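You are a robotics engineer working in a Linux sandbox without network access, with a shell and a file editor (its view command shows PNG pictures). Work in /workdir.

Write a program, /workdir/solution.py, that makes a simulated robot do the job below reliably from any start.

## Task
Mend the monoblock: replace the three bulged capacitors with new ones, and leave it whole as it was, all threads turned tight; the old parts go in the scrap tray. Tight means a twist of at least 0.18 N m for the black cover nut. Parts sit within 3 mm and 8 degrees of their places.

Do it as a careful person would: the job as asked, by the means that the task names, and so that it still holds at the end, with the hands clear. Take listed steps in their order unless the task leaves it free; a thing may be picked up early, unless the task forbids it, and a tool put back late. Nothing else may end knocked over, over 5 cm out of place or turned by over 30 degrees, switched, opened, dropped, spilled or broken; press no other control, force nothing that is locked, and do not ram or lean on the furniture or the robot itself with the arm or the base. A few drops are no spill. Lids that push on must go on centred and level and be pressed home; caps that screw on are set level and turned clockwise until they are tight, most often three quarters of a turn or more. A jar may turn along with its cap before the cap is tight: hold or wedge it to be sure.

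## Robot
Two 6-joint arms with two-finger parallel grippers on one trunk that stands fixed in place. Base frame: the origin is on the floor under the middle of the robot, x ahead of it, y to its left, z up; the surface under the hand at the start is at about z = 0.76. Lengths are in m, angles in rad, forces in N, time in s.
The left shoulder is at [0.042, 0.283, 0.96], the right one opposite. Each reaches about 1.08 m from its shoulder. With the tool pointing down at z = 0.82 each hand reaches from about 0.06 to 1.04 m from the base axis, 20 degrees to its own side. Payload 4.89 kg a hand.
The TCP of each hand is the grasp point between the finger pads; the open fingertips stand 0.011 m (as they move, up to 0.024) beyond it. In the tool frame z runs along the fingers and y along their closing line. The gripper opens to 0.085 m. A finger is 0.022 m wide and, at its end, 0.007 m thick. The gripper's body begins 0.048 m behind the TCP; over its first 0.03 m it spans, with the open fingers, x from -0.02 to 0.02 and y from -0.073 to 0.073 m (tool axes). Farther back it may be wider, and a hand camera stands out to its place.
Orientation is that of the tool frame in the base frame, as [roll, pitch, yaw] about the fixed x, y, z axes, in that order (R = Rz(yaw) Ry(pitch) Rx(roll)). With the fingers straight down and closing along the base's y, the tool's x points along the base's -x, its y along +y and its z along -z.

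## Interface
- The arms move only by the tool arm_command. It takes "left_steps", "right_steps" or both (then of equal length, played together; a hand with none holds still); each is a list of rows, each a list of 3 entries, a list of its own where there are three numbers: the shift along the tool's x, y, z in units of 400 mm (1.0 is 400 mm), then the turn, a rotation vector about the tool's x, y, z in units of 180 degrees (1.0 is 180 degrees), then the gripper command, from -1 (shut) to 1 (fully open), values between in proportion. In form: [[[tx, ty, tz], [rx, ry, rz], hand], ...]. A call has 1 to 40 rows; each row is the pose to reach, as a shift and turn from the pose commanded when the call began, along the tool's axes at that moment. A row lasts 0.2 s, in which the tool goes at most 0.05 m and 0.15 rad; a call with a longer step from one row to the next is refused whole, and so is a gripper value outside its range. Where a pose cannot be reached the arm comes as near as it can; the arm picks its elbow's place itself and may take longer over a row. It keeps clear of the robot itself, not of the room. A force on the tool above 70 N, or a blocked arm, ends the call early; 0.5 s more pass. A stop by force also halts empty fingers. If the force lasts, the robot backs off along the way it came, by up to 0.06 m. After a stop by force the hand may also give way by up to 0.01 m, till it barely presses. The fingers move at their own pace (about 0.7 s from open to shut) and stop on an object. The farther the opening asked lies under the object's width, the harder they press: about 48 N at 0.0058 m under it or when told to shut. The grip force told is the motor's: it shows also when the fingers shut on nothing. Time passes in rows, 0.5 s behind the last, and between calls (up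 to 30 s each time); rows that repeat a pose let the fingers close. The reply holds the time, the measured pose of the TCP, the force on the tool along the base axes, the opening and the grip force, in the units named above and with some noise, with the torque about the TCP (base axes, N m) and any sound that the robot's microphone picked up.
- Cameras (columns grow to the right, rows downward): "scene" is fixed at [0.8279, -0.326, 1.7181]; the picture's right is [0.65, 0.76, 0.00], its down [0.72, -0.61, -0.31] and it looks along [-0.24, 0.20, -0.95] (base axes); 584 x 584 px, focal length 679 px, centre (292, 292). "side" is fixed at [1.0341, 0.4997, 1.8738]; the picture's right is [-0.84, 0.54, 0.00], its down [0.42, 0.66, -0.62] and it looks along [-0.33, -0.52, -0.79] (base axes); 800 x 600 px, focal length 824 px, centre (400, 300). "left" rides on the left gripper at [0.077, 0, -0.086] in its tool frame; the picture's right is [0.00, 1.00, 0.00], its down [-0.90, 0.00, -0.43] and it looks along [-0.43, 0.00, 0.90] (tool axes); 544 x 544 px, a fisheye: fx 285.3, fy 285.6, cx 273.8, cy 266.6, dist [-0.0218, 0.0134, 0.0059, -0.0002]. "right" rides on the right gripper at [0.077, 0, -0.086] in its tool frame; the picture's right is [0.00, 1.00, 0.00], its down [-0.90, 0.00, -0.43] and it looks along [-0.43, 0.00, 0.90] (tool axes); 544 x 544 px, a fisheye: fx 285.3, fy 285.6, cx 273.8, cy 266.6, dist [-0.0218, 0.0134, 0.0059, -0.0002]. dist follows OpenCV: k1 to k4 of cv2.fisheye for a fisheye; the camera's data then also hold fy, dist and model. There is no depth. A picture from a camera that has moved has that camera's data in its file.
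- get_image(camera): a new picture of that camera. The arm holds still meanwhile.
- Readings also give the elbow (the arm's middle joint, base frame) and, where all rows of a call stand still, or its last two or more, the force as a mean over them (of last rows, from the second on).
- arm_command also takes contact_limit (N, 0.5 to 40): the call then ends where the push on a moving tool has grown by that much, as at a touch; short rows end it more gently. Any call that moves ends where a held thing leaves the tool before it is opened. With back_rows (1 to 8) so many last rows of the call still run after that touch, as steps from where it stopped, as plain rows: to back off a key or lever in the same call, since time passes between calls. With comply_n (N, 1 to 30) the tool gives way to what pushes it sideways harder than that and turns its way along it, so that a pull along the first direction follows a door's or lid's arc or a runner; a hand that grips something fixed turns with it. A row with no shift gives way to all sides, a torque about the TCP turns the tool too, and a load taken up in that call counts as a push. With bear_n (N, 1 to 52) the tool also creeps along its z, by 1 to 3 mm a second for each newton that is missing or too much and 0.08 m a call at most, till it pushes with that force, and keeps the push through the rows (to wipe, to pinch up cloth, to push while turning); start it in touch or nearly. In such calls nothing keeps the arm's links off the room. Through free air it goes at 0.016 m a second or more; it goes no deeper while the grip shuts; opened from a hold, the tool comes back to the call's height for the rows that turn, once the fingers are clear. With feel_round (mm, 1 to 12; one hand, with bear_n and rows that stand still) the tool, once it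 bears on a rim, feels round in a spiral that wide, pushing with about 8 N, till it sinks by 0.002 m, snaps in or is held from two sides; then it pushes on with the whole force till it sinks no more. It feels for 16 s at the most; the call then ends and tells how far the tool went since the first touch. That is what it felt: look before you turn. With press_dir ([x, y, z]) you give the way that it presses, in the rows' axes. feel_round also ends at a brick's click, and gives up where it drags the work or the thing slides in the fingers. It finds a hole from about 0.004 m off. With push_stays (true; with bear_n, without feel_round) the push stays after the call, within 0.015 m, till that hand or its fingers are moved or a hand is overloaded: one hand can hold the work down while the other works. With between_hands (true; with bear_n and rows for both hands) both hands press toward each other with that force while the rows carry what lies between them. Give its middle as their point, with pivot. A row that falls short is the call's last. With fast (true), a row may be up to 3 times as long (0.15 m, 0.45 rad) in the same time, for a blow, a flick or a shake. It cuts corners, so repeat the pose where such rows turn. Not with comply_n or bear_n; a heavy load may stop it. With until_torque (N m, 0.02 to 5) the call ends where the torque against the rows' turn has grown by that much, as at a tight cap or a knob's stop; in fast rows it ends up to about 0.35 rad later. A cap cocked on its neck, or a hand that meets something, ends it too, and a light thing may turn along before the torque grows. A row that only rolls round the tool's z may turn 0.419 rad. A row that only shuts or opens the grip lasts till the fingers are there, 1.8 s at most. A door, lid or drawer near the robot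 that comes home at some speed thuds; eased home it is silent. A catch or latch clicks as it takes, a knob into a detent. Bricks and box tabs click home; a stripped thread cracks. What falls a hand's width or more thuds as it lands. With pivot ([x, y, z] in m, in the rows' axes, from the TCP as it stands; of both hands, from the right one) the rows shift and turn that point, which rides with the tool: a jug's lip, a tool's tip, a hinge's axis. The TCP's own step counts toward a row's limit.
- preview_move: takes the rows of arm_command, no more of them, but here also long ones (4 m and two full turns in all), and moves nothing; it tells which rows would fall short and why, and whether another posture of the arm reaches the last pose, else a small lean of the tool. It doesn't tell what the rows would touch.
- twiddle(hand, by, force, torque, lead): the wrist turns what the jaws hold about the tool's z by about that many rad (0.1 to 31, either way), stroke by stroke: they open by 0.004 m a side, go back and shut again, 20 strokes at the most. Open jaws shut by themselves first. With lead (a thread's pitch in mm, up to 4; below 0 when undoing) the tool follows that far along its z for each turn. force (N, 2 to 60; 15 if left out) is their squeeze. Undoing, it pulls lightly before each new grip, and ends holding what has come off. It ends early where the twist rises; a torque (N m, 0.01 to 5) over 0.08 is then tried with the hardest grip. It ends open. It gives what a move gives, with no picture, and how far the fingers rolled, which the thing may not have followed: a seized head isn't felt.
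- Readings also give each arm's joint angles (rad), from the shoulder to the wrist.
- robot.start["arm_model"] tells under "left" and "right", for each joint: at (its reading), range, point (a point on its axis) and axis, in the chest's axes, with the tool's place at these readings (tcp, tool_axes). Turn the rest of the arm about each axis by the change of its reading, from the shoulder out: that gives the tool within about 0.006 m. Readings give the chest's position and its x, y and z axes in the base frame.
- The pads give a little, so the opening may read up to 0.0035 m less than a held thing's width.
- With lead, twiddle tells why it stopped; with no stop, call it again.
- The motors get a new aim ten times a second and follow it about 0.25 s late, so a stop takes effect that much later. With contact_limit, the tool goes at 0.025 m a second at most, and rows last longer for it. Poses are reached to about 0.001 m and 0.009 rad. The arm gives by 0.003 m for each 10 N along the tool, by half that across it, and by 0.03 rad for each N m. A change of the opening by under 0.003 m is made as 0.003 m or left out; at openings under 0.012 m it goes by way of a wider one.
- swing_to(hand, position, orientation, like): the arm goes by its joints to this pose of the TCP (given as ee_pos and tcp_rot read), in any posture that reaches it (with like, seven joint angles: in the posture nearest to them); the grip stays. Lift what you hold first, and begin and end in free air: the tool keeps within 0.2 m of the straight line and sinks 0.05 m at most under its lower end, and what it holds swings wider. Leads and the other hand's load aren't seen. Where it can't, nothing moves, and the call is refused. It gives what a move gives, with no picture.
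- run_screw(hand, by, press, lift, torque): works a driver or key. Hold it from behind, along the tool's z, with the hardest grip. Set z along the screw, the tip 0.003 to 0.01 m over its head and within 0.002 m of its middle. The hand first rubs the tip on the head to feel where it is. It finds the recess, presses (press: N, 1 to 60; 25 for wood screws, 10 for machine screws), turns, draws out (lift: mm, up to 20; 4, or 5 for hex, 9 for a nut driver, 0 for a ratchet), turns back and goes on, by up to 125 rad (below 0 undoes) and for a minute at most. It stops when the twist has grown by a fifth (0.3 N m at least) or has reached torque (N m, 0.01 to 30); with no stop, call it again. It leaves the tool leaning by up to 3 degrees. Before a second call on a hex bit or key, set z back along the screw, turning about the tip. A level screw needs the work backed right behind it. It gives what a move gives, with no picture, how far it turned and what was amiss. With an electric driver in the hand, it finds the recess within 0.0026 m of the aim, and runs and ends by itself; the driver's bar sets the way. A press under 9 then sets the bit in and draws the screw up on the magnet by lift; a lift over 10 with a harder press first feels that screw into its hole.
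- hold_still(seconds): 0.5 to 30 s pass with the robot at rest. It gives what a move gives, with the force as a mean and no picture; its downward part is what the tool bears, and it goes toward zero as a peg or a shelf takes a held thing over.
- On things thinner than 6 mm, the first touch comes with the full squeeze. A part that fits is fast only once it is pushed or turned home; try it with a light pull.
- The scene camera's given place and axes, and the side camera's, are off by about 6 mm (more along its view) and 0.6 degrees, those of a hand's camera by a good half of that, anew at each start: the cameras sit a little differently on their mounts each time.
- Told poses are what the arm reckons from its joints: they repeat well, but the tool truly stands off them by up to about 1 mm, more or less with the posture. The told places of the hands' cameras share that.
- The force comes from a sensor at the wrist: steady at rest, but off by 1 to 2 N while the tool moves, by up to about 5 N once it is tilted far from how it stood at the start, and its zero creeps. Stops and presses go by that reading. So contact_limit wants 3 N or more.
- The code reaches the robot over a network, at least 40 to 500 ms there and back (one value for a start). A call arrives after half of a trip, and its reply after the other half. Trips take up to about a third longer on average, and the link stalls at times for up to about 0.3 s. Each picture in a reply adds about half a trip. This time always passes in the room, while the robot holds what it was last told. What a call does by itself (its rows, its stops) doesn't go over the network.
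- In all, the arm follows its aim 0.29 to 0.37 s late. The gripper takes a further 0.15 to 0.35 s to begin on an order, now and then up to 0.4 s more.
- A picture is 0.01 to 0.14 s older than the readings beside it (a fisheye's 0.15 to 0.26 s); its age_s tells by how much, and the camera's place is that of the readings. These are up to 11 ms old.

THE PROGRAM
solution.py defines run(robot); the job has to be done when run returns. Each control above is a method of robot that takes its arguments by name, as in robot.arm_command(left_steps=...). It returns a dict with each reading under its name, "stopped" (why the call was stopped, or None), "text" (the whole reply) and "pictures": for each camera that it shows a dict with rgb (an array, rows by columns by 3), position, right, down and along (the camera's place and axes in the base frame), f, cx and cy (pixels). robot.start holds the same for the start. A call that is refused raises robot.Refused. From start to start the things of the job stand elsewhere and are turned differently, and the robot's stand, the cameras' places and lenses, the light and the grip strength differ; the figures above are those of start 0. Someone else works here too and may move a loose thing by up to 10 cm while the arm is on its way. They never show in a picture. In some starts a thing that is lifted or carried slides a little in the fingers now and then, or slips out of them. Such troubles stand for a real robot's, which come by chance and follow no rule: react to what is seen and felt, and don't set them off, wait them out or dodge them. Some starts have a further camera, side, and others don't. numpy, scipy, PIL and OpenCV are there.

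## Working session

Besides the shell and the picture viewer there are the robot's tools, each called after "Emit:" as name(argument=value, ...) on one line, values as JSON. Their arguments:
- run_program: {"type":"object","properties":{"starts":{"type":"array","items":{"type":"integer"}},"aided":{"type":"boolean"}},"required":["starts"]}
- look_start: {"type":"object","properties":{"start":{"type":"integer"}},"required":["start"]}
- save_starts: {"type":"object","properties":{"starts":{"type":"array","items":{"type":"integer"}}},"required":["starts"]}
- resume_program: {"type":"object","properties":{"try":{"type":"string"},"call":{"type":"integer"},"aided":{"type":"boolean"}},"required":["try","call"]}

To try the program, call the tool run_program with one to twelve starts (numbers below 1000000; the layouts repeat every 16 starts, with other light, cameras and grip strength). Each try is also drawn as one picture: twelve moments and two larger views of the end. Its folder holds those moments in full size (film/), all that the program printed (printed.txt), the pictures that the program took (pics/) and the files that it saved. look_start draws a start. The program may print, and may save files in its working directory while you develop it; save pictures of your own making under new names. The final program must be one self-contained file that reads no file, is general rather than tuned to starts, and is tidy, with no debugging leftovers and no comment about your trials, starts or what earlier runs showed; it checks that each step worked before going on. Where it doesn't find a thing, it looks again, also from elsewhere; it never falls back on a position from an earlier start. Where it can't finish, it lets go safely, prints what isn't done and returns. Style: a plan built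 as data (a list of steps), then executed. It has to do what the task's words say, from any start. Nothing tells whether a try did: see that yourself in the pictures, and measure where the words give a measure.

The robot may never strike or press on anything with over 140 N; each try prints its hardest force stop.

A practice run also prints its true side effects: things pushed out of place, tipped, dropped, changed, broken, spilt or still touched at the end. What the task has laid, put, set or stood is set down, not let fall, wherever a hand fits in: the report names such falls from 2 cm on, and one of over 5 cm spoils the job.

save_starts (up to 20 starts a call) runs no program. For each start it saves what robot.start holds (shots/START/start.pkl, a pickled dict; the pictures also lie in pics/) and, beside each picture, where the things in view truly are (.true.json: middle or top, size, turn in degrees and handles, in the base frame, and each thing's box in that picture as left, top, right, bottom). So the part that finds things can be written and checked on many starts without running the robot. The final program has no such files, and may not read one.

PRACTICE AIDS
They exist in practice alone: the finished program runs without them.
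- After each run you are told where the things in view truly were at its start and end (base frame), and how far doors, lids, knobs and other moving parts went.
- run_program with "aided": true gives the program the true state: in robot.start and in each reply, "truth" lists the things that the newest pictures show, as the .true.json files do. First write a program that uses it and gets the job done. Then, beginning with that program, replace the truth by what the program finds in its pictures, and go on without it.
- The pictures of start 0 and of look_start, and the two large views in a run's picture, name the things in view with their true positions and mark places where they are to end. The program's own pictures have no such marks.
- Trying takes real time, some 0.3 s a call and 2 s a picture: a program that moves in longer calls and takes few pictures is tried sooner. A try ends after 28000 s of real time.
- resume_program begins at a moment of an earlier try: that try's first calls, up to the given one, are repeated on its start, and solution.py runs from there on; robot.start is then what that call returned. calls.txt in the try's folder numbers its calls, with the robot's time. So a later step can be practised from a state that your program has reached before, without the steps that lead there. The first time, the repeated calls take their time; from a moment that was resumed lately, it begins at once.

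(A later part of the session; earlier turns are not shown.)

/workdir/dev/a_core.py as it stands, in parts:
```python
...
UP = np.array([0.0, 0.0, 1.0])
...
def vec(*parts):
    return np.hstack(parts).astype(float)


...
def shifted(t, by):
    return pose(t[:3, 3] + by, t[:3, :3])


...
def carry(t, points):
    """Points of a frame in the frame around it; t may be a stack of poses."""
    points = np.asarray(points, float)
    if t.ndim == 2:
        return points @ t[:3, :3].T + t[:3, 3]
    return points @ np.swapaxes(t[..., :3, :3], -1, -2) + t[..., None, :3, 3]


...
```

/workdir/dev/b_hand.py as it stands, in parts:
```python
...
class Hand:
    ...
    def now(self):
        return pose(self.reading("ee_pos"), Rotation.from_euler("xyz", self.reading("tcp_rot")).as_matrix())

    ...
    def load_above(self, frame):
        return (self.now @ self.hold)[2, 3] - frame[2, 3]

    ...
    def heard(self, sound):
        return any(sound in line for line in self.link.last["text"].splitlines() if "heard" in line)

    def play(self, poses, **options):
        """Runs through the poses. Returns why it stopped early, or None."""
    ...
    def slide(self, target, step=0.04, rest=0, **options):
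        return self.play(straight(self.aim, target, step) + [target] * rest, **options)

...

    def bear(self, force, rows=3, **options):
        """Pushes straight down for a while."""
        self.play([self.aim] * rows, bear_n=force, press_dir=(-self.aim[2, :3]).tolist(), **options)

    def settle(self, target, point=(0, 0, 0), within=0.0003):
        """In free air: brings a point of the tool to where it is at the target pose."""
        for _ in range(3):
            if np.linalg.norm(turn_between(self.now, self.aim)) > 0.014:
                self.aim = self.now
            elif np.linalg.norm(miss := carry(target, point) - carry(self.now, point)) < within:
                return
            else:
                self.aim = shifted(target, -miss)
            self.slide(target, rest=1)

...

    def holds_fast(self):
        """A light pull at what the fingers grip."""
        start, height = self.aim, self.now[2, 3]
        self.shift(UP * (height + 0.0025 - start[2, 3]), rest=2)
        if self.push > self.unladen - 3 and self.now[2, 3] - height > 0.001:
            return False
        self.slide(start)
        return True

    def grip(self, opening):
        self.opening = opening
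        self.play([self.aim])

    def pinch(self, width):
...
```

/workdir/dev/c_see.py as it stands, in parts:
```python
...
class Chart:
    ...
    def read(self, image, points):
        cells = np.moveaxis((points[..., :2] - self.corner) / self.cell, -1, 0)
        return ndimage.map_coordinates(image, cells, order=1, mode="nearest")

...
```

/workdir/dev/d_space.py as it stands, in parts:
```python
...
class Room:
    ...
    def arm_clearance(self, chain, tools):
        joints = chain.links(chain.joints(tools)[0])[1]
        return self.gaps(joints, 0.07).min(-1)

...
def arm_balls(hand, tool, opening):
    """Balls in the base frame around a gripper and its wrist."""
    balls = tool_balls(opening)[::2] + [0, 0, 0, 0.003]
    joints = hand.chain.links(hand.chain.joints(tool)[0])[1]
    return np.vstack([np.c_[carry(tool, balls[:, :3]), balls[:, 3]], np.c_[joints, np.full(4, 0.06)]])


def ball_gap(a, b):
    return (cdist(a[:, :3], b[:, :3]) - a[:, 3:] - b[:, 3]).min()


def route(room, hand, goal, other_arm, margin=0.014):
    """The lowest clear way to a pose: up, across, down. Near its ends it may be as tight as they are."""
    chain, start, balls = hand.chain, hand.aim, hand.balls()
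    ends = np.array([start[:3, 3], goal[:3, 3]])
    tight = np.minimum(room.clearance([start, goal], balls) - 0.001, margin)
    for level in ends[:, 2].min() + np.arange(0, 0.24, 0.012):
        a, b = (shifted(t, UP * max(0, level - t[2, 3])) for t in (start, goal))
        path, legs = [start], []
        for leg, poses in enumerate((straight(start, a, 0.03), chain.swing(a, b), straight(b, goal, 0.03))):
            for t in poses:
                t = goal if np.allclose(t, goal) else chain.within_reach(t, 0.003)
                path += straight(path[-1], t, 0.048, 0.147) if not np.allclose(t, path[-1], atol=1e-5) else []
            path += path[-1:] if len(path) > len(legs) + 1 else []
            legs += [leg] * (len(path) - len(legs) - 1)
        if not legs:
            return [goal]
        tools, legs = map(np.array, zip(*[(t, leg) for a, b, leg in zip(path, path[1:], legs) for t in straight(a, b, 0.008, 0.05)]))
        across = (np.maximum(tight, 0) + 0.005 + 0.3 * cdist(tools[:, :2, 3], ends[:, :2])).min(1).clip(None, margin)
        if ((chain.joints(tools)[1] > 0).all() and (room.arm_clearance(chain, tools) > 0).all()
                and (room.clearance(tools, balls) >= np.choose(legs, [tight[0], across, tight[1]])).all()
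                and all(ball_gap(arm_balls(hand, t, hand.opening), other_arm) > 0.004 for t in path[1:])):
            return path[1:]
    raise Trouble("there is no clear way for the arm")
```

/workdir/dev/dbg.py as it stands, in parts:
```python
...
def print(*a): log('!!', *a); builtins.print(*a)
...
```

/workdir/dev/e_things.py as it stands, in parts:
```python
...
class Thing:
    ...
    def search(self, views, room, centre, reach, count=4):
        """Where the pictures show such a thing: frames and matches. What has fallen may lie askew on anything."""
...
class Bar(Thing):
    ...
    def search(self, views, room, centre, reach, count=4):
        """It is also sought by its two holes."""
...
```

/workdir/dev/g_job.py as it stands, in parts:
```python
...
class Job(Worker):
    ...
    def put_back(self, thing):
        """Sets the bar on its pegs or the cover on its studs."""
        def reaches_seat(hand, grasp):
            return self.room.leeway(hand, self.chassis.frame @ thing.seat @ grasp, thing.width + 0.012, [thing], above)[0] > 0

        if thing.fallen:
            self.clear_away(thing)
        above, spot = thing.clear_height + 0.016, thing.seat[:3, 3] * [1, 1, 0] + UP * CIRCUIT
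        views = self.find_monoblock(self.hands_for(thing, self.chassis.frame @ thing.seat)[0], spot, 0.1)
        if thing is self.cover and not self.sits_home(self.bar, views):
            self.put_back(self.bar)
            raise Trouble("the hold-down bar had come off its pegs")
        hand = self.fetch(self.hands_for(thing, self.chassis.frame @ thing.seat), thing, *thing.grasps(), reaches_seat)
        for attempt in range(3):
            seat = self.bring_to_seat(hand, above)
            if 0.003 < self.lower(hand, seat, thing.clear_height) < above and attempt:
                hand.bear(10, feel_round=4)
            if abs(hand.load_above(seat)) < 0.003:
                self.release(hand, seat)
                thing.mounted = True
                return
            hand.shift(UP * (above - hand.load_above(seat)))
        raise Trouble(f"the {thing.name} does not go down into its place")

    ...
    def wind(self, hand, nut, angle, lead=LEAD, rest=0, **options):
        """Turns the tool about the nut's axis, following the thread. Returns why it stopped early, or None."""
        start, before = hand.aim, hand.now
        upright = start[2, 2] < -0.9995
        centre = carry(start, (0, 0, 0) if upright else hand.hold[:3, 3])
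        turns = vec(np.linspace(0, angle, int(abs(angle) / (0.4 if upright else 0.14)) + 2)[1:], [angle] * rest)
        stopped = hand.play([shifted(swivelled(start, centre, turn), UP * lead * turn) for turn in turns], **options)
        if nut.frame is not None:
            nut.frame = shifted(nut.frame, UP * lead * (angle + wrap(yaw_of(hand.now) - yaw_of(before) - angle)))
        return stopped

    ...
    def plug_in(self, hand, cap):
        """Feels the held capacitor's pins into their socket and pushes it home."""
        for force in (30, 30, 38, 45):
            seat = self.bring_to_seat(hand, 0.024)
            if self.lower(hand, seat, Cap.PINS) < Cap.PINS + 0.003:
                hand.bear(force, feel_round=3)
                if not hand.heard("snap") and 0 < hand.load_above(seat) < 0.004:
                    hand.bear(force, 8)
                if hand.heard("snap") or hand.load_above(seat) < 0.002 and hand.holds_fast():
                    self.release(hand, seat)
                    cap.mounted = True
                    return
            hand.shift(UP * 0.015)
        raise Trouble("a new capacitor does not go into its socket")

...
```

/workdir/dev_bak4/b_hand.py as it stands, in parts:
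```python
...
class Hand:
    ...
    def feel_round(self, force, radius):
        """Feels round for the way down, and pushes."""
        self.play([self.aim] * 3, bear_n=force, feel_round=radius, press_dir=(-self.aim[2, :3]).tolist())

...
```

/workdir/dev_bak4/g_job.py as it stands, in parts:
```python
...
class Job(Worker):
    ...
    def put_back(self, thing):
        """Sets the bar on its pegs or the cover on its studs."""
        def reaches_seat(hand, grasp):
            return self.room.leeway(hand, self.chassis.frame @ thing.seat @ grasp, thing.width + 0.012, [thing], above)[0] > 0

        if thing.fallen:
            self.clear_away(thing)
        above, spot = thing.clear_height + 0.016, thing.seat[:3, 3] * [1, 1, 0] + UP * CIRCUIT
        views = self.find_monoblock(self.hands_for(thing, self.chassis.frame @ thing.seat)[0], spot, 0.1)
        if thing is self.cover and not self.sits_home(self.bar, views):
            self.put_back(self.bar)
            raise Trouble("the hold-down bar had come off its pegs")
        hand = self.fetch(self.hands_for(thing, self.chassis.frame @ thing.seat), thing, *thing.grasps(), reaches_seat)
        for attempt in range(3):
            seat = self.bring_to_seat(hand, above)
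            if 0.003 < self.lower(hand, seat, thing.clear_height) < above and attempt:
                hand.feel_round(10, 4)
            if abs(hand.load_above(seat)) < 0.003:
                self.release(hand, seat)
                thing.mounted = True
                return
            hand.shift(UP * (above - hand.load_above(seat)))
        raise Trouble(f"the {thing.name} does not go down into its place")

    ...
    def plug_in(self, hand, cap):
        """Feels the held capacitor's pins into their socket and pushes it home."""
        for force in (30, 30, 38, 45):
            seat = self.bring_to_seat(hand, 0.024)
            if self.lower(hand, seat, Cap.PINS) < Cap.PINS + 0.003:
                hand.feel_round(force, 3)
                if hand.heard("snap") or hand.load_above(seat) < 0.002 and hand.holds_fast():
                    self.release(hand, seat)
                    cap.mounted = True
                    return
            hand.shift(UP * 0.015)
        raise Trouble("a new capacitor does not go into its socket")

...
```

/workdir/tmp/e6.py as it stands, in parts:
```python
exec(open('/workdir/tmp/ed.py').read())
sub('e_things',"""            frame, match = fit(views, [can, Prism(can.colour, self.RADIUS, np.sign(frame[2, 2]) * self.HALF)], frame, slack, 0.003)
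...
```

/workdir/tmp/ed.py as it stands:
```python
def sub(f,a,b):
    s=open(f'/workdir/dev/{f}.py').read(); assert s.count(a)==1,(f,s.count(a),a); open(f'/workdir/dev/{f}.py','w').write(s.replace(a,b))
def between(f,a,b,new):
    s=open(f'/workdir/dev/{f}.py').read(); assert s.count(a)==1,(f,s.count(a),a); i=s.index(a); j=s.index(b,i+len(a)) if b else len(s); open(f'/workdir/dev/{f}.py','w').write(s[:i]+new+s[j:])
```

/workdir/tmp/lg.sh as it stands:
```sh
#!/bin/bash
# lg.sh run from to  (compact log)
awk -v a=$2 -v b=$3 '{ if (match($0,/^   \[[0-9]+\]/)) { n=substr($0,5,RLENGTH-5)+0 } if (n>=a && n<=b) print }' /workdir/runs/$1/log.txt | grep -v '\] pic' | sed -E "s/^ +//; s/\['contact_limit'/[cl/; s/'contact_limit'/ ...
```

```bash
cd /workdir; bash tmp/lg.sh 028_start46 818 885 210
```

```text
[818] 1592.3 L n2 0.7876 0.0212 0.9004 y0.948 F 0.4 -1.2 -0.2 Tz -0.01 w 0.0348 0.1  
== step 15 screw a cover nut tight call 818 wall 2088
nut_work cover nut<0.6777 -0.1693 0.7722 y179.9> -> (right 0.0000 2.8000) 
[819] 1596.3 L n14 0.4977 0.4487 1.0993 y0.007 F 0.5 -1.7 -0.1 Tz -0.01 w 0.0348 0.0  
[820] 1600.0 R n14 0.7914 -0.1425 0.9001 y-1.636 F -0.9 0.6 0.1 Tz -0.01 w 0.0851 0.1  
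[822] 1602.5 R n6 0.7916 -0.1426 0.9003 y0.365 F -0.6 0.2 0.0 Tz 0.02 w 0.0851 0.1  
[824] 1605.1 R n6 0.7917 -0.1427 0.9003 y2.362 F -0.4 0.4 -0.2 Tz -0.02 w 0.0851 0.0  
locate right cover<0.7892 -0.0602 0.8020 y1.2> [ 0.    -0.083  0.053] ->  
[826] 1607.3 R n4 0.6774 -0.1699 0.8763 y2.388 F 0.0 0.1 -0.5 Tz 0.01 w 0.0851 0.0  
[828] 1609.8 R n6 0.6774 -0.1700 0.8764 y0.393 F 0.0 0.5 -0.9 Tz -0.02 w 0.0851 0.1  
[830] 1612.3 R n6 0.6776 -0.1699 0.8766 y-1.612 F -0.5 -0.1 -0.3 Tz 0.0 w 0.0851 0.1  
locate right cover nut<0.6771 -0.1696 0.7719 y179.9> ->  
choose cover nut<0.6771 -0.1696 0.7719 y179.9> arr24 arr24 -> (right <0.0000 0.0000 0.0277 y-30.0> 0.0370) cpu 0.1
[832] 1617.4 R n15 0.6770 -0.1703 0.8397 y-0.522 F -0.6 0.2 -0.1 Tz -0.02 w 0.0374 0.1  
sight cover nut<0.6771 -0.1696 0.7719 y179.9> -> <0.6774 -0.1696 0.7719 y179.9> m0.81
[834] 1619.5 R n2 0.6771 -0.1700 0.8217 y-0.524 F 0.0 -0.3 -0.4 Tz 0.0 w 0.0374 0.0 {cl: 5} 
[835] 1621.9 R n8 0.6767 -0.1701 0.8000 y-0.524 F -0.2 0.3 -0.3 Tz 0.01 w 0.0374 0.1 {cl: 4.0} 
[836] 1624.1 R n1 0.6767 -0.1701 0.7999 y-0.524 F -0.5 0.2 -0.2 Tz -0.01 w 0.0241 21.5  
[837] 1626.0 R n5 0.6764 -0.1702 0.8196 y-0.524 F -0.3 0.0 -0.9 Tz -0.03 w 0.0241 21.6 {cl: 15} 
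[838] 1633.8 R n33 0.7910 -0.1436 0.9078 y-3.119 F -0.8 0.1 -0.9 Tz -0.01 w 0.0241 22.0  
hold cover nut match 0.91 shift [-1.16  0.01 -0.13] turn [0.   0.17 0.  ]
sight cover<0.7892 -0.0602 0.8020 y1.2> -> <0.7890 -0.0609 0.8020 y1.4> m0.51
[840] 1635.4 R n1 0.7916 -0.1439 0.9077 y-3.119 F -0.7 -0.2 -1.0 Tz -0.01 w 0.0241 22.3  
[841] 1637.2 R n5 0.7919 -0.1438 0.8880 y-3.119 F -0.5 0.1 -0.5 Tz 0.0 w 0.0241 22.0 {cl: 5} 
[842] 1638.5 R n2 0.7919 -0.1428 0.8883 y-3.119 F -0.2 1.0 -0.8 Tz 0.0 w 0.0241 22.0  
[843] 1639.8 R n2 0.7919 -0.1429 0.8871 y-3.119 F -0.3 0.6 -0.6 Tz 0.0 w 0.0241 21.8  
[844] 1641.1 R n2 0.7931 -0.1431 0.8879 y-3.121 F -0.3 0.7 -0.7 Tz 0.01 w 0.0241 21.9  
[845] 1643.2 R n9 0.7927 -0.1428 0.8828 y-3.119 F -0.3 -0.4 0.2 Tz 0.01 w 0.0241 21.6 {cl: 3.0} STOP7 the force on the tool changed by as much
lower right <0.7909 -0.1432 0.8550 y31.2> -> -0.0001 
[846] 1646.6 R n14 0.7924 -0.1446 0.8817 y-1.398 F 4.9 -2.6 -3.2 Tz 0.03 w 0.0241 21.8  STOP14 the force on the tool passed its limit a
[847] 1648.1 R n3 0.7904 -0.1432 0.8845 y-1.395 F -0.5 0.7 -1.0 Tz -0.03 w 0.0241 21.8  
holds_fast -> False 
[848] 1649.2 R n1 0.7904 -0.1435 0.8993 y-1.393 F 0.0 0.1 -0.8 Tz -0.02 w 0.0241 21.8  
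[849] 1657.2 R n35 0.7921 -0.1431 0.9082 y-3.123 F -0.4 0.0 -0.9 Tz 0.0 w 0.0241 22.1  
hold cover nut match 0.86 shift [-1.16  0.02 -0.11] turn [ 0.    0.17 -0.  ]
sight cover<0.7892 -0.0602 0.8020 y1.2> -> None m0.77
[851] 1660.1 R n7 0.7909 -0.1431 0.9156 y2.367 F -0.1 -0.2 -0.8 Tz -0.02 w 0.0241 22.0  
[853] 1662.6 R n6 0.7911 -0.1435 0.9154 y0.369 F -0.2 -0.1 -1.0 Tz -0.01 w 0.0241 21.9  
[855] 1665.1 R n6 0.7909 -0.1435 0.9156 y-1.634 F -0.6 -0.1 -1.2 Tz -0.02 w 0.0241 21.6  
locate right cover<0.7911 -0.0623 0.8018 y1.0> [ 0.    -0.083  0.053] ->  
[857] 1674.0 R n37 0.7969 -0.1449 0.9080 y-3.123 F -0.5 0.4 -0.5 Tz -0.01 w 0.0241 22.1  
hold cover nut match 0.85 shift [-0.03  0.01  0.05] turn [ 0.    0.01 -0.  ]
sight cover<0.7911 -0.0623 0.8018 y1.0> -> <0.7905 -0.0630 0.8018 y1.1> m0.62
[859] 1675.5 R n1 0.7968 -0.1449 0.9079 y-3.125 F -0.5 0.4 -0.5 Tz -0.02 w 0.0241 21.6  
[860] 1677.3 R n4 0.7967 -0.1449 0.8878 y-3.125 F -0.8 -0.1 -1.0 Tz 0.01 w 0.0241 21.8 {cl: 5} 
[861] 1679.4 R n9 0.7969 -0.1449 0.8828 y-3.125 F -0.6 0.2 0.5 Tz 0.03 w 0.0241 21.9 {cl: 3.0} STOP7 the force on the tool changed by as much
lower right <0.7939 -0.1449 0.8548 y31.0> -> 0.0002 
[862] 1683.1 R n14 0.7964 -0.1450 0.8830 y-2.440 F 0.2 -0.8 2.7 Tz -0.02 w 0.0241 22.1  
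[863] 1684.6 R n3 0.7969 -0.1450 0.8855 y-2.435 F -0.7 0.1 -0.4 Tz -0.02 w 0.0241 21.5  
holds_fast -> False 
[864] 1685.7 R n1 0.7967 -0.1449 0.9006 y-2.435 F -0.5 0.1 -1.3 Tz -0.02 w 0.0241 21.7  
!! screw a cover nut tight: a cover nut does not take its thread
[865] 1688.9 R n8 0.6684 -0.1680 0.8206 y-2.099 F 0.3 -0.2 -0.1 Tz 0.01 w 0.0241 22.1  
hold cover nut match 0.89 shift [0.01 0.02 0.3 ] turn [ 0.    0.29 -0.  ]
[867] 1690.4 R n1 0.6684 -0.1680 0.8207 y-2.090 F 0.2 0.0 -0.2 Tz 0.01 w 0.0241 21.5  
[868] 1691.8 R n3 0.6685 -0.1678 0.8056 y-2.090 F -0.2 0.2 -0.8 Tz 0.02 w 0.0241 21.9 {cl: 5} 
[869] 1693.2 R n2 0.6686 -0.1666 0.8056 y-2.090 F 0.0 0.0 -0.4 Tz 0.02 w 0.0241 22.0  
[870] 1694.5 R n2 0.6697 -0.1668 0.8055 y-2.090 F -0.4 0.1 -1.1 Tz 0.02 w 0.0241 21.4  
[871] 1695.8 R n2 0.6697 -0.1668 0.8055 y-2.090 F -0.2 0.0 -1.1 Tz 0.01 w 0.0241 21.9  
[872] 1697.8 R n9 0.6688 -0.1666 0.7997 y-2.090 F -0.6 0.4 0.5 Tz -0.01 w 0.0241 21.8 {cl: 3.0} STOP6 the force on the tool changed by as much
lower right <0.6677 -0.1693 0.7722 y89.9> 0.0000 -> -0.0006 
[873] 1699.0 R n1 0.6688 -0.1666 0.7997 y-2.090 F -0.3 0.4 -0.3 Tz -0.01 w 0.0241 21.5  
[874] 1700.4 R n1 0.6688 -0.1666 0.7997 y-2.090 F -0.3 0.5 -0.3 Tz -0.01 w 0.0359 0.0  
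[875] 1701.9 R n3 0.6698 -0.1661 0.8400 y-2.090 F -0.6 0.0 -0.5 Tz -0.03 w 0.0359 0.0  
set_down right arr5472 arr5472 -> True 
sight cover nut<0.6677 -0.1693 0.7722 y89.9> -> <0.6682 -0.1683 0.7722 y89.9> m0.79
nut_work cover nut<0.6677 -0.1693 0.7722 y89.9> -> (right 0.0000 2.8000) 
[877] 1704.6 R n7 0.7936 -0.1450 0.8993 y-1.639 F -0.6 0.4 -0.5 Tz -0.03 w 0.0851 0.1  
[879] 1707.1 R n6 0.7936 -0.1450 0.8992 y0.362 F -0.3 0.2 -0.7 Tz -0.03 w 0.0851 0.0  
[881] 1709.5 R n6 0.7936 -0.1451 0.8991 y2.363 F -1.0 -0.2 -0.7 Tz -0.02 w 0.0851 0.0  
locate right cover<0.7911 -0.0624 0.8018 y1.0> [ 0.    -0.083  0.053] ->  
[883] 1712.2 R n6 0.6681 -0.1695 0.8685 y2.395 F -0.7 -0.3 -0.1 Tz 0.02 w 0.0851 0.0  
[885] 1714.7 R n6 0.6682 -0.1694 0.8685 y0.390 F -0.5 0.0 0.1 Tz 0.01 w 0.0851 0.0  
```

```bash
cd /workdir; bash tmp/lg.sh 028_start45 525 552 210; bash tmp/lg.sh 028_start46 700 734 200
```

```text
[525] 1122.4 R n1 0.8090 -0.2369 0.8159 y0.763 F 0.4 0.1 0.7 Tz 0.0 w 0.0248 20.8  
[526] 1124.4 R n5 0.8091 -0.2369 0.8348 y0.763 F 0.6 0.1 0.0 Tz -0.01 w 0.0248 20.4 {cl: 15} 
[527] 1128.0 R n12 0.8132 -0.0608 0.8491 y0.711 F 0.4 -0.1 -0.2 Tz 0.0 w 0.0248 20.3  
hold new capacitor match 0.51 shift [-0.85  0.05  0.25] turn [0.   0.58 0.  ]
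sight chassis<0.7933 -0.0182 0.7717 y-4.4> -> <0.7932 -0.0176 0.7717 y-4.3> m0.81
[529] 1129.9 R n1 0.8120 -0.0615 0.8492 y0.711 F 1.0 0.2 -0.3 Tz -0.02 w 0.0248 20.7  
[530] 1131.6 R n3 0.8125 -0.0614 0.8379 y0.711 F 0.7 0.2 0.2 Tz 0.0 w 0.0248 20.3 {cl: 5} 
[531] 1133.1 R n2 0.8125 -0.0614 0.8381 y0.711 F 0.5 0.3 -0.1 Tz 0.0 w 0.0248 20.6  
[532] 1134.5 R n2 0.8122 -0.0621 0.8376 y0.711 F 0.5 0.3 0.3 Tz -0.01 w 0.0248 20.9  
[533] 1136.0 R n2 0.8122 -0.0621 0.8376 y0.711 F 0.7 0.6 0.3 Tz -0.01 w 0.0248 20.6  
[534] 1138.1 R n14 0.8127 -0.0620 0.8328 y0.709 F 1.0 0.7 0.0 Tz -0.03 w 0.0248 20.5 {cl: 3.0} STOP6 the force on the tool changed by as much
lower right <0.8121 -0.0618 0.8087 y85.6> 0.0070 -> 0.0072 
[535] 1147.4 R n3 0.8104 -0.0605 0.8287 y0.693 F 0.8 1.0 0.1 Tz -0.01 w 0.0248 20.8 {'bear_n': 30, 'feel_round': 3} ['the right tool went since the first touch: [-0.0021, 0.0008, -0.0026]', 'stopped in row 3 (r
[536] 1150.0 R n8 0.8122 -0.0598 0.8237 y0.693 F -4.1 -1.2 25.6 Tz -0.02 w 0.0248 21.0 {'bear_n': 30} 
[537] 1151.7 R n3 0.8121 -0.0598 0.8237 y0.693 F -0.8 0.9 20.1 Tz -0.02 w 0.0248 21.4  
[538] 1152.9 R n1 0.8121 -0.0598 0.8236 y0.693 F -2.1 0.1 25.7 Tz -0.03 w 0.0248 20.7  
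holds_fast -> True 
[539] 1154.2 R n1 0.8121 -0.0598 0.8236 y0.693 F -2.2 0.1 25.8 Tz -0.02 w 0.0248 20.6  
[540] 1156.9 R n1 0.8121 -0.0598 0.8236 y0.693 F 0.4 -0.1 0.5 Tz -0.01 w 0.0367 0.0  
[541] 1158.5 R n3 0.8105 -0.0588 0.8489 y0.693 F 0.4 0.4 0.2 Tz -0.01 w 0.0367 0.0  
[542] 1162.9 R n16 0.8120 -0.0620 0.8836 y2.448 F 0.7 0.4 0.5 Tz 0.0 w 0.0852 0.0  
[544] 1165.7 R n6 0.8119 -0.0620 0.8836 y0.444 F 0.3 0.4 0.0 Tz 0.0 w 0.0852 0.1  
[546] 1168.5 R n6 0.8118 -0.0619 0.8836 y-1.557 F 0.4 0.1 0.3 Tz 0.02 w 0.0852 0.1  
locate right chassis<0.7933 -0.0180 0.7716 y-4.3> [ 0.022 -0.042  0.052] ->  
!! fit a new capacitor: a new capacitor does not sit home
[548] 1171.0 R n2 0.8121 -0.0616 0.8822 y-1.556 F 0.1 0.2 0.4 Tz 0.02 w 0.0852 0.1  
[550] 1173.8 R n6 0.8120 -0.0615 0.8824 y0.447 F 0.2 0.2 0.3 Tz 0.01 w 0.0852 0.0  
[552] 1176.6 R n6 0.8120 -0.0615 0.8823 y2.447 F 0.4 0.2 0.6 Tz 0.0 w 0.0852 0.1  
[700] 1343.2 L n2 0.7567 0.1733 0.8692 y-0.060 F 0.1 -1.1 -0.4 Tz 0.01 w 0.0252 0.1 {cl: 5} 
[701] 1344.5 L n2 0.7565 0.1734 0.8703 y-0.060 F 0.4 -1.3 -0.3 Tz 0.0 w 0.0252 0.1  
[702] 1345.8 L n2 0.7575 0.1734 0.8702 y-0.060 F 0.2 -1.1 -0.6 Tz 0.02 w 0.0252 0.0  
[703] 1348.3 L n8 0.7573 0.1731 0.8484 y-0.060 F 0.6 -1.1 0.2 Tz 0.01 w 0.0252 0.0 {cl: 4.0} 
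[704] 1349.8 L n1 0.7572 0.1731 0.8485 y-0.062 F 0.5 -0.6 0.3 Tz -0.02 w 0.0118 37.5  
[705] 1354.3 L n17 0.7573 0.1733 0.9127 y-0.059 F 0.8 -1.3 -4.0 Tz -0.01 w 0.0118 36.6 {cl: 15} 
[706] 1359.1 L n19 0.7883 -0.0606 0.9471 y1.566 F 0.4 -0.8 -2.9 Tz 0.0 w 0.0118 36.5  
hold cover match 0.44 shift [-1.64  0.    1.34] turn [-0.   -2.79 -0.01]
[708] 1360.6 L n1 0.7884 -0.0581 0.9463 y1.566 F 0.1 -1.0 -3.6 Tz 0.01 w 0.0118 36.2  
[709] 1361.9 L n2 0.7885 -0.0583 0.9377 y1.566 F 0.5 -1.4 -2.6 Tz 0.01 w 0.0118 36.6 {cl: 5} 
[710] 1363.2 L n2 0.7874 -0.0583 0.9365 y1.566 F 0.9 -1.4 -3.1 Tz 0.01 w 0.0118 36.8  
[711] 1364.5 L n2 0.7879 -0.0573 0.9365 y1.566 F 0.9 -1.7 -3.0 Tz 0.0 w 0.0118 36.6  
[712] 1365.8 L n2 0.7868 -0.0571 0.9365 y1.566 F 1.1 -1.5 -3.3 Tz 0.01 w 0.0118 36.7  
[713] 1373.5 L n40 0.7868 -0.0583 0.8889 y1.564 F 0.9 -1.5 -0.8 Tz -0.02 w 0.0118 36.9 {cl: 3.0} STOP35 the force on the tool changed by as much
lower left <0.7880 -0.0605 0.8020 y-0.1> 0.0530 -> 0.0101 
[714] 1374.8 L n2 0.7869 -0.0581 0.9476 y1.566 F 0.3 -1.5 -3.9 Tz 0.01 w 0.0118 36.8  
[715] 1376.2 L n2 0.7879 -0.0573 0.9477 y1.566 F 0.4 -1.9 -3.3 Tz 0.0 w 0.0118 36.6  
hold cover match 0.51 shift [-0.03 -0.01  0.94] turn [-0.01 -0.06 -0.01]
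[717] 1377.7 L n1 0.7879 -0.0573 0.9477 y1.566 F 0.6 -1.7 -3.5 Tz 0.0 w 0.0118 37.3  
[718] 1379.2 L n3 0.7883 -0.0575 0.9379 y1.566 F 0.6 -0.9 -2.6 Tz 0.02 w 0.0118 36.8 {cl: 5} 
[719] 1380.5 L n2 0.7872 -0.0574 0.9381 y1.566 F 0.5 -1.3 -2.9 Tz 0.02 w 0.0118 36.5  
[720] 1381.8 L n2 0.7872 -0.0573 0.9381 y1.566 F 0.3 -1.1 -2.8 Tz 0.03 w 0.0118 37.1  
[721] 1383.0 L n2 0.7873 -0.0585 0.9369 y1.566 F 0.6 -1.1 -2.9 Tz 0.02 w 0.0118 36.8  
[722] 1390.9 L n40 0.7871 -0.0585 0.8881 y1.566 F 0.4 -1.2 -2.8 Tz 0.05 w 0.0118 36.9 {cl: 3.0} STOP36 the force on the tool changed by as much
lower left <0.7880 -0.0605 0.8020 y-0.1> 0.0530 -> 0.0083 
[723] 1408.5 L n3 0.7903 -0.0627 0.8833 y1.589 F -4.2 3.8 3.2 Tz 0.12 w 0.0118 36.3 {'bear_n': 10, 'feel_round': 4} ['the left tool went since the first touch: [0.0033, -0.0035, -0.0027]']
[724] 1409.8 L n2 0.7909 -0.0641 0.9451 y1.585 F 0.8 -0.9 -4.1 Tz 0.0 w 0.0118 36.6  
[725] 1411.2 L n2 0.7885 -0.0596 0.9452 y1.585 F 1.1 -1.4 -3.6 Tz 0.02 w 0.0118 37.1  
hold cover match 0.84 shift [-1.86 -0.    2.13] turn [-0.   -0.21  0.  ]
[727] 1412.6 L n1 0.7888 -0.0607 0.9453 y1.585 F 1.3 -1.0 -3.4 Tz 0.01 w 0.0118 36.9  
[728] 1413.9 L n2 0.7887 -0.0610 0.9365 y1.585 F 0.7 -1.3 -3.0 Tz 0.01 w 0.0118 36.5 {cl: 5} 
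[729] 1415.2 L n2 0.7883 -0.0591 0.9402 y1.568 F 0.6 -1.1 -3.7 Tz 0.01 w 0.0118 36.5  
[730] 1422.7 L n40 0.7881 -0.0592 0.8926 y1.568 F 0.3 -1.9 -2.2 Tz 0.03 w 0.0118 37.1 {cl: 3.0} STOP34 the force on the tool changed by as much
lower left <0.7880 -0.0605 0.8020 y-0.1> 0.0530 -> 0.0106 
[731] 1426.2 L n3 0.7900 -0.0606 0.8830 y1.594 F 0.1 -1.4 -1.5 Tz 0.05 w 0.0118 36.9 {'bear_n': 10, 'feel_round': 4} ['the left tool went since the first touch: [0.0017, -0.0007, -0.0092]', 'stopped i
[732] 1427.3 L n1 0.7900 -0.0606 0.8830 y1.594 F 0.6 -1.6 -2.9 Tz 0.01 w 0.0118 36.0  
[733] 1428.8 L n1 0.7900 -0.0606 0.8831 y1.594 F 0.6 -1.2 0.0 Tz 0.0 w 0.0237 0.0  
[734] 1430.2 L n3 0.7897 -0.0584 0.9223 y1.594 F 0.6 -1.4 -0.1 Tz 0.0 w 0.0237 0.0  
== step 14 screw a cover nut tight call 734 wall 1821
nut_work cover nut<0.6677 0.0707 0.7722 y-90.1> -> (left 0.0000 2.8000) 
```

```bash
cd /workdir; bash tmp/lg.sh 028_start45 443 450 210; bash tmp/lg.sh 028_start45 376 381 210; grep -E '^ *(53[5-9]|54[01])\b' runs/028_start45/calls.txt | cut -c1-400; sed -n 1,80p dev/dbg.py
```

```text
[443] 944.1 R n14 0.8125 -0.0222 0.8311 y0.707 F 1.0 -0.1 0.8 Tz -0.03 w 0.0248 20.3 {cl: 3.0} STOP7 the force on the tool changed by as much
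lower right <0.8151 -0.0197 0.8087 y85.6> 0.0070 -> 0.0056 
[444] 952.8 R n3 0.8110 -0.0233 0.8279 y0.700 F 1.8 0.6 0.9 Tz -0.02 w 0.0248 20.8 {'bear_n': 30, 'feel_round': 3} ['the right tool went since the first touch: [-0.0015, -0.0013, -0.0026]', 'stopped in row 3 (r
[445] 955.5 R n8 0.8125 -0.0221 0.8219 y0.702 F -4.6 0.2 26.4 Tz 0.03 w 0.0248 20.8 {'bear_n': 30} ['heard: snap']
[446] 956.8 R n1 0.8125 -0.0221 0.8219 y0.702 F -4.4 0.8 26.2 Tz 0.02 w 0.0248 21.3  
[447] 959.2 R n1 0.8125 -0.0221 0.8219 y0.702 F 0.5 -0.3 0.6 Tz 0.02 w 0.0367 0.0  
[448] 960.9 R n3 0.8067 -0.0282 0.8461 y0.702 F 0.7 -0.2 0.1 Tz -0.01 w 0.0367 0.0  
[449] 965.0 R n15 0.8146 -0.0193 0.8838 y2.487 F 0.1 -0.1 -0.2 Tz -0.02 w 0.0848 0.0  
[376] 809.2 R n14 0.8170 0.0204 0.8323 y0.976 F 1.4 -0.2 -0.5 Tz -0.01 w 0.0248 20.6 {cl: 3.0} STOP7 the force on the tool changed by as much
lower right <0.8182 0.0225 0.8086 y85.6> 0.0070 -> 0.0062 
[377] 817.3 R n3 0.8184 0.0211 0.8240 y0.966 F 0.8 0.1 1.2 Tz 0.0 w 0.0248 19.7 {'bear_n': 30, 'feel_round': 3} ['the right tool went since the first touch: [0.0015, 0.0009, -0.0067]', 'heard: snap', 'stopped i
[378] 818.6 R n1 0.8184 0.0211 0.8240 y0.966 F -2.5 -1.7 1.1 Tz 0.0 w 0.0248 20.7  
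[379] 820.3 R n1 0.8193 0.0216 0.8238 y0.966 F 0.2 -0.3 0.5 Tz 0.01 w 0.0364 0.0  
[380] 821.9 R n3 0.8186 0.0184 0.8640 y0.965 F 0.5 0.1 -0.3 Tz -0.03 w 0.0364 0.1  
[381] 826.0 R n15 0.8186 0.0225 0.8837 y2.528 F 0.1 -0.2 0.0 Tz -0.03 w 0.0852 0.0  
535 1147.4 s arm_command
536 1150.0 s arm_command
537 1151.7 s arm_command
538 1152.9 s arm_command
539 1154.2 s arm_command
540 1156.9 s arm_command
541 1158.5 s arm_command


import pickle, time, traceback, builtins, io, copyreg
np.set_printoptions(precision=4, suppress=True, linewidth=200)
LOG = open('log.txt', 'w', buffering=1)
def log(*a, **k): builtins.print(*a, file=LOG, **k)
def print(*a): log('!!', *a); builtins.print(*a)
_call = Link.call
TRUTH = [[]]
COUNT = [0]
T0 = time.time()
def _logged(self, name, **a):
    r = _call(self, name, **a)
    COUNT[0] += 1
    if COUNT[0] > 1450: raise RuntimeError('too long')
    if r.get('truth'): TRUTH[0] = r['truth']
    if name == 'get_image':
        d = dict(r); d['read'] = {k: v for k, v in self.last.items() if k not in ('pictures', 'truth', 'arm_model')}
        d['pictures'] = {c: dict(p, rgb=None) for c, p in r['pictures'].items()}
        d['jpg'] = cv2.imencode('.png', np.asarray(r['pictures'][a['camera']]['rgb']))[1]
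        job = JOB[0]
        if job:
            d['mount'] = {h.side: h.mount for h in job.hands}
            d['frames'] = [(t.name, t.frame) for t in job.room.things]
            d['hold'] = {h.side: (h.held.name, h.hold) for h in job.hands if h.held}
        pickle.dump(d, open('v%04d.pkl' % COUNT[0], 'wb'))
        log('   [%d] pic %s' % (COUNT[0], a['camera']))
    else:
        s = a.get('hand') or ('left' if 'left_steps' in a else 'right')
        extra = [l[:170] for l in r['text'].split('\n') if not l.startswith(('stops so far', 'left_', 'right_', 't:', 'chest', 'right joints', 'left joints'))]
        opt = {k: v for k, v in a.items() if not k.endswith('steps') and k not in ('hand', 'press_dir')}
        log('   [%d] %.1f %s n%d' % (COUNT[0], r['t'], s[0].upper(), len(a.get(s + '_steps', []))), *['%.4f' % x for x in r[s + '_ee_pos']], 'y%.3f' % wrap(r[s + '_tcp_rot'][2] + np.pi), 'F', *r[s + '_force'], 'Tz', r[s + '_ft_torque'][2],
            'w', r[s + '_grip_width'], r[s + '_grip_force'], opt or '', extra or '')
    return r
Link.call = _logged
JOB = [None]
def show(x):
    if isinstance(x, np.ndarray) and x.shape == (4, 4): return '<%.4f %.4f %.4f y%.1f z%s>' % (*x[:3, 3], np.degrees(yaw_of(x)), x[:3, 2].round(2))
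    if isinstance(x, Thing): return x.name + (show(x.frame) if x.frame is not None else '')
    if isinstance(x, Hand): return x.side
    if isinstance(x, View): return 'view'
    if isinstance(x, (list, tuple)): return '(' + ' '.join(show(y) for y in x[:4]) + ')'
    if isinstance(x, (float, np.floating)): return '%.4f' % x
    if isinstance(x, np.ndarray): return str(x) if x.size < 5 else 'arr%d' % len(x)
    return 'fn' if callable(x) else str(x)
def traced(cls, *names):
    for n in names:
        if hasattr(cls, n):
            def make(f, n=n):
                def g(self, *a, **k):
                    t0 = time.process_time()
                    r = f(self, *a, **k)
                    log('  ', n, *[show(x) for x in a if not isinstance(x, (list, View))][:3], '->', show(r) if n != 'locate' else '', ('cpu %.1f' % (time.process_time() - t0)) if n == 'choose' else 'm%.2f' % LAST[0] if n == 'sight' else '')
                    return r
                return g
            setattr(cls, n, make(getattr(cls, n)))
traced(Worker, 'locate', 'choose', 'lower', 'sight', 'set_down')
traced(Job, 'nut_work', 'examine', 'stand', 'tighten')
traced(Hand, 'holds_fast')
traced(Cap, 'read_stripe')
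traced(Chassis, 'socket')
traced(Tray, 'contents')
_fit = fit
LAST = [0]
def fit(*a, **k):
    r = _fit(*a, **k); LAST[0] = r[1]; return r
_ch = Worker.check_hold
def _ch2(self, hand):
    old = hand.hold.copy(); r = _ch(self, hand)
    log('   hold', hand.held.name, 'match %.2f' % LAST[0], 'shift', ((hand.hold - old)[:3, 3] * 1000).round(2), 'turn', np.degrees(turn_between(old, hand.hold)).round(2)); return r
Worker.check_hold = _ch2
class _P(pickle.Pickler):
    def persistent_id(self, o):
        if isinstance(o, Link): return 'link'
        if isinstance(o, type) and globals().get(o.__name__) is o: return o.__name__
        if isinstance(o, Prism): return None
_carry_out = carry_out
STEP = [0]
def carry_out(job, name, *a):
    JOB[0] = job
```

```bash
cd /workdir; for r in runs/02[0-8]_start*; do grep -E "bear_n': (30|38|45)" $r/log.txt | python3 -c "
import sys,re
out=[]
for l in sys.stdin:
    n=re.search(r'\[(\d+)\]',l).group(1); f=re.search(r\"bear_n': (\d+)\",l).group(1)
    m=re.search(r'touch: \[([^\]]*)\]',l)
    z=('%.1f'%(1000*float(m.group(1).split(',')[2]))) if m else 'P'
    g=re.search(r' w [0-9.]+ ([0-9.]+)',l).group(1)
    out.append('%s:%s/%s%s'%(n,f,z,'S' if 'snap' in l else ''))
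if out: print('$r'[5:], 'g'+g, ' '.join(out))
"; done
```

```text
020_start0 g46.5 432:30/-5.9S 496:30/-5.6S 554:30/-5.5S
020_start10 g25.0 400:30/-2.2 410:30/-3.4 417:38/-6.7S 476:30/-6.5S 560:30/-6.1S
020_start11 g36.5 448:30/-6.6S 548:30/-6.1S 605:30/-4.8S
020_start12 g22.0 417:30/-8.8S 476:30/-2.1 484:30/-2.9 494:38/-12.4S 591:30/-3.0 606:30/-8.1S
020_start14 g34.0 430:30/-5.7S 501:30/-5.9S 596:30/-5.9S
020_start15 g41.0 387:30/-5.5S 450:30/-5.6S 558:30/-5.4S
020_start2 g23.8 405:30/-7.4S 527:30/-9.4S 625:30/-6.9S
020_start3 g26.5 394:30/-7.3S 455:30/-7.2S 515:30/-9.3S
020_start4 g35.5 413:30/-2.4 423:30/-6.1S 501:30/-6.8S 585:30/-6.0S
020_start7 g26.2 419:30/-11.5S 483:30/-12.6S 574:30/-11.8S
020_start9 g21.3 408:30/-11.8S 491:30/-3.0 501:30/-6.3S 561:30/-11.0S
021_start0 g46.6 446:30/-6.0S 541:30/-6.0S 615:30/-5.9S
021_start17 g38.8 582:30/-7.3S 775:30/-2.1 785:30/-6.0S 849:30/-6.0S
021_start18 g26.9 666:30/-2.3 676:30/-10.9S 755:30/-11.3S 822:30/-7.6S
021_start19 g28.3 494:30/-12.1S 557:30/-9.9S 621:30/-4.3
021_start20 g39.4 575:30/-7.2S 735:30/-6.8S 795:30/-6.7S
021_start22 g20.9 482:30/-12.3S 553:30/-7.4S 643:30/-11.1S
021_start28 g35.6 521:30/-5.8S 619:30/-4.8S
021_start7 g26.2 454:30/-6.3S 699:30/-11.7S 782:30/-5.3
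022_start9 g21.1 718:30/-2.5 725:30/-5.9S 796:30/-8.2S 833:30/-7.9S
024_start21 g34.7 520:30/-5.8S 582:30/-6.5S 645:30/-7.1S
024_start24 g23.0 506:30/-6.6S 600:30/-8.6S 733:30/-13.1S
024_start27 g41.9 453:30/-6.0S 569:30/-5.2S 847:30/-6.0S
024_start30 g29.5 461:30/-7.5S 530:30/-7.0S
024_start31 g26.6 406:30/-6.4S 468:30/-6.9S 687:30/-7.2S 815:30/-6.0S
027_start32 g25.8 413:30/-7.8S 476:30/-7.8S 564:30/-2.5 572:30/-2.2 611:30/-2.2 621:30/-2.6 631:38/-14.7S
027_start33 g23.0 436:30/-12.0S 501:30/-8.8S 561:30/-3.0 571:30/-10.9S
027_start35 g35.9 421:30/-6.4S 482:30/-5.1S 545:30/-5.9S
027_start36 g30.3 419:30/-6.6S 502:30/-6.1S 602:30/-5.4S
027_start37 g25.5 445:30/-2.4 455:30/-13.2S 526:30/-7.0S 583:30/-2.3 593:30/-12.0S
027_start40 g36.7 421:30/-6.2S 485:30/-7.2S 573:30/-6.2S
027_start41 g22.9 426:30/-9.9S 488:30/-6.8S 574:30/-10.7S
027_start46 g21.8 655:30/-7.9S 837:30/-5.9S 997:30/-11.4S
027_start47 g22.9 419:30/-8.1S 495:30/-10.2S 583:30/-11.6S
028_start38 g36.6 396:30/-6.9S 455:30/-5.8S
028_start39 g36.1 416:30/-6.0S 476:30/-5.4S 567:30/-5.6S
028_start42 g30.3 394:30/-5.3S 452:30/-6.1S 539:30/-6.4S
028_start43 g27.8 594:30/-7.3S 655:30/-5.6S 739:30/-6.5S
028_start45 g19.1 377:30/-6.7S 444:30/-2.6 445:30/PS 535:30/-2.6 536:30/P 574:30/-10.7S
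028_start46 g21.8 420:30/-7.4S 604:30/-9.6S 640:30/-10.9S
028_start50 g27.4 405:30/-6.9S 488:30/-7.6S 582:30/-7.5S
028_start57 g23.6 387:30/-8.1S 480:30/-2.5 481:30/PS 570:30/-7.8S
028_start59 g33.5 445:30/-7.2S 514:30/-5.7Sgrep: runs/023_start20/log.txt: No such file or directory
grep: runs/023_start21/log.txt: No such file or directory
grep: runs/023_start24/log.txt: No such file or directory
grep: runs/023_start26/log.txt: No such file or directory
grep: runs/023_start27/log.txt: No such file or directory
grep: runs/023_start29/log.txt: No such file or directory
grep: runs/023_start30/log.txt: No such file or directory
grep: runs/023_start31/log.txt: No such file or directory
grep: runs/023_start34/log.txt: No such file or directory
grep: runs/023_start7/log.txt: No such file or directory
grep: runs/025_start31/log.txt: No such file or directory
grep: runs/026_start31/log.txt: No such file or directory
```

```bash
cd /workdir; cat > /tmp/e.py <<'EOF'
exec(open('tmp/ed.py').read())
sub('g_job', """                if not hand.heard("snap") and 0 < hand.load_above(seat) < 0.004:
                    hand.bear(force, 8)
""", "")
sub('g_job', "for force in (30, 30, 38, 45):", "for force in (30, 30, 38, 38, 45):")
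sub('g_job', "hand.bear(force, feel_round=3)", "hand.feel_round(force, 3)")
sub('g_job', "hand.bear(10, feel_round=4)", "hand.feel_round(10, 4)")
between('b_hand', "    def bear(self", "    def settle(", '''    def feel_round(self, force, width):
        """Bears on a rim, feels round for the hole, and pushes down into it."""
        self.play([self.aim] * 3, bear_n=force, feel_round=width, press_dir=(-self.aim[2, :3]).tolist())

''')
between('b_hand', "    def holds_fast(", "    def grip(", '''    def holds_fast(self):
        """A light pull at what the fingers grip, till that resists or comes along."""
        start, height = self.aim, self.now[2, 3]
        for pull in (0.0025, 0.004, 0.0055):
            self.slide(shifted(start, UP * (height + pull - start[2, 3])), rest=2)
            if self.push < self.unladen - 3:
                break
            if self.now[2, 3] - height > 0.001:
                return False
        self.slide(start)
        return True

''')
sub('g_job', """        upright = start[2, 2] < -0.9995
        centre = carry(start, (0, 0, 0) if upright else hand.hold[:3, 3])
        turns = vec(np.linspace(0, angle, int(abs(angle) / (0.4 if upright else 0.14)) + 2)[1:], [angle] * rest)
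""", """        rolls = start[2, 2] < -0.9995 and abs(hand.hold[0, 3]) < 0.0012
        centre = carry(start, (0, 0, 0) if rolls else hand.hold[:3, 3])
        turns = vec(np.linspace(0, angle, int(abs(angle) / (0.4 if rolls else 0.14)) + 2)[1:], [angle] * rest)
""")
sub('d_space', """    for level in ends[:, 2].min() + np.arange(0, 0.24, 0.012):
""", """    arm_tight = min(room.arm_clearance(chain, start) - 0.002, 0)
    arms_apart = min(ball_gap(arm_balls(hand, start, hand.opening), other_arm) - 0.001, 0.004)
    for level in ends[:, 2].min() + np.arange(0, 0.24, 0.012):
""")
sub('d_space', "(room.arm_clearance(chain, tools) > 0).all()", "(room.arm_clearance(chain, tools) > arm_tight * (legs == 0)).all()")
sub('d_space', "other_arm) > 0.004 for t in path[1:]", "other_arm) > arms_apart for t in path[1:]")
EOF
cat tmp/ed.py; python3 /tmp/e.py; grep -n "def settle" -B6 -A3 dev/b_hand.py; grep -h holds_fast -B2 runs/02[78]_start*/log.txt | grep -B2 'True' | grep ' n3 ' | awk '{print $12}' | sort -n | awk '{a[NR]=$1} END {print NR, a[1], a[int(NR*0.1)], a[int(NR*0.5)], a[int(NR*0.8)], a[int(NR*0.9)], a[int(NR*0.95)], a[NR]}'; grep -nE '^==|^!!' runs/028_start59/log.txt
```

```text
def sub(f,a,b):
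    s=open(f'/workdir/dev/{f}.py').read(); assert s.count(a)==1,(f,s.count(a),a); open(f'/workdir/dev/{f}.py','w').write(s.replace(a,b))
def between(f,a,b,new):
    s=open(f'/workdir/dev/{f}.py').read(); assert s.count(a)==1,(f,s.count(a),a); i=s.index(a); j=s.index(b,i+len(a)) if b else len(s); open(f'/workdir/dev/{f}.py','w').write(s[:i]+new+s[j:])
166-        return self.shift(by, step, contact_limit=limit) is not None
167-
168-    def feel_round(self, force, width):
169-        """Bears on a rim, feels round for the hole, and pushes down into it."""
170-        self.play([self.aim] * 3, bear_n=force, feel_round=width, press_dir=(-self.aim[2, :3]).tolist())
171-
172:    def settle(self, target, point=(0, 0, 0), within=0.0003):
173-        """In free air: brings a point of the tool to where it is at the target pose."""
174-        for _ in range(3):
175-            if np.linalg.norm(turn_between(self.now, self.aim)) > 0.014:
205 -10.9 -8.6 -5.7 -3.7 -1.1 -0.5 20.1
1:== step 0 find the monoblock call 0 wall 0
6:== step 1 look the bench over call 4 wall 4
41:== step 2 unscrew a cover nut call 38 wall 290
113:== step 3 unscrew a cover nut call 96 wall 488
246:== step 4 lift off the cover call 211 wall 830
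279:== step 5 lift off the hold-down bar call 235 wall 870
313:== step 6 pull a bulged capacitor and scrap it call 261 wall 912
365:== step 7 pull a bulged capacitor and scrap it call 302 wall 1017
420:== step 8 pull a bulged capacitor and scrap it call 346 wall 1122
477:== step 9 fit a new capacitor call 392 wall 1224
567:== step 10 fit a new capacitor call 454 wall 1354
664:== step 11 fit a new capacitor call 523 wall 1510
677:!! fit a new capacitor: a new capacitor lies where the hands cannot take it
693:!! fit a new capacitor: a new capacitor lies where the hands cannot take it
761:!! fit a new capacitor: a new capacitor lies where the hands cannot take it
777:!! fit a new capacitor: a new capacitor lies where the hands cannot take it
845:!! fit a new capacitor: a new capacitor lies where the hands cannot take it
861:!! fit a new capacitor: a new capacitor lies where the hands cannot take it
865:!! LEFT 6 t 1410.6
```

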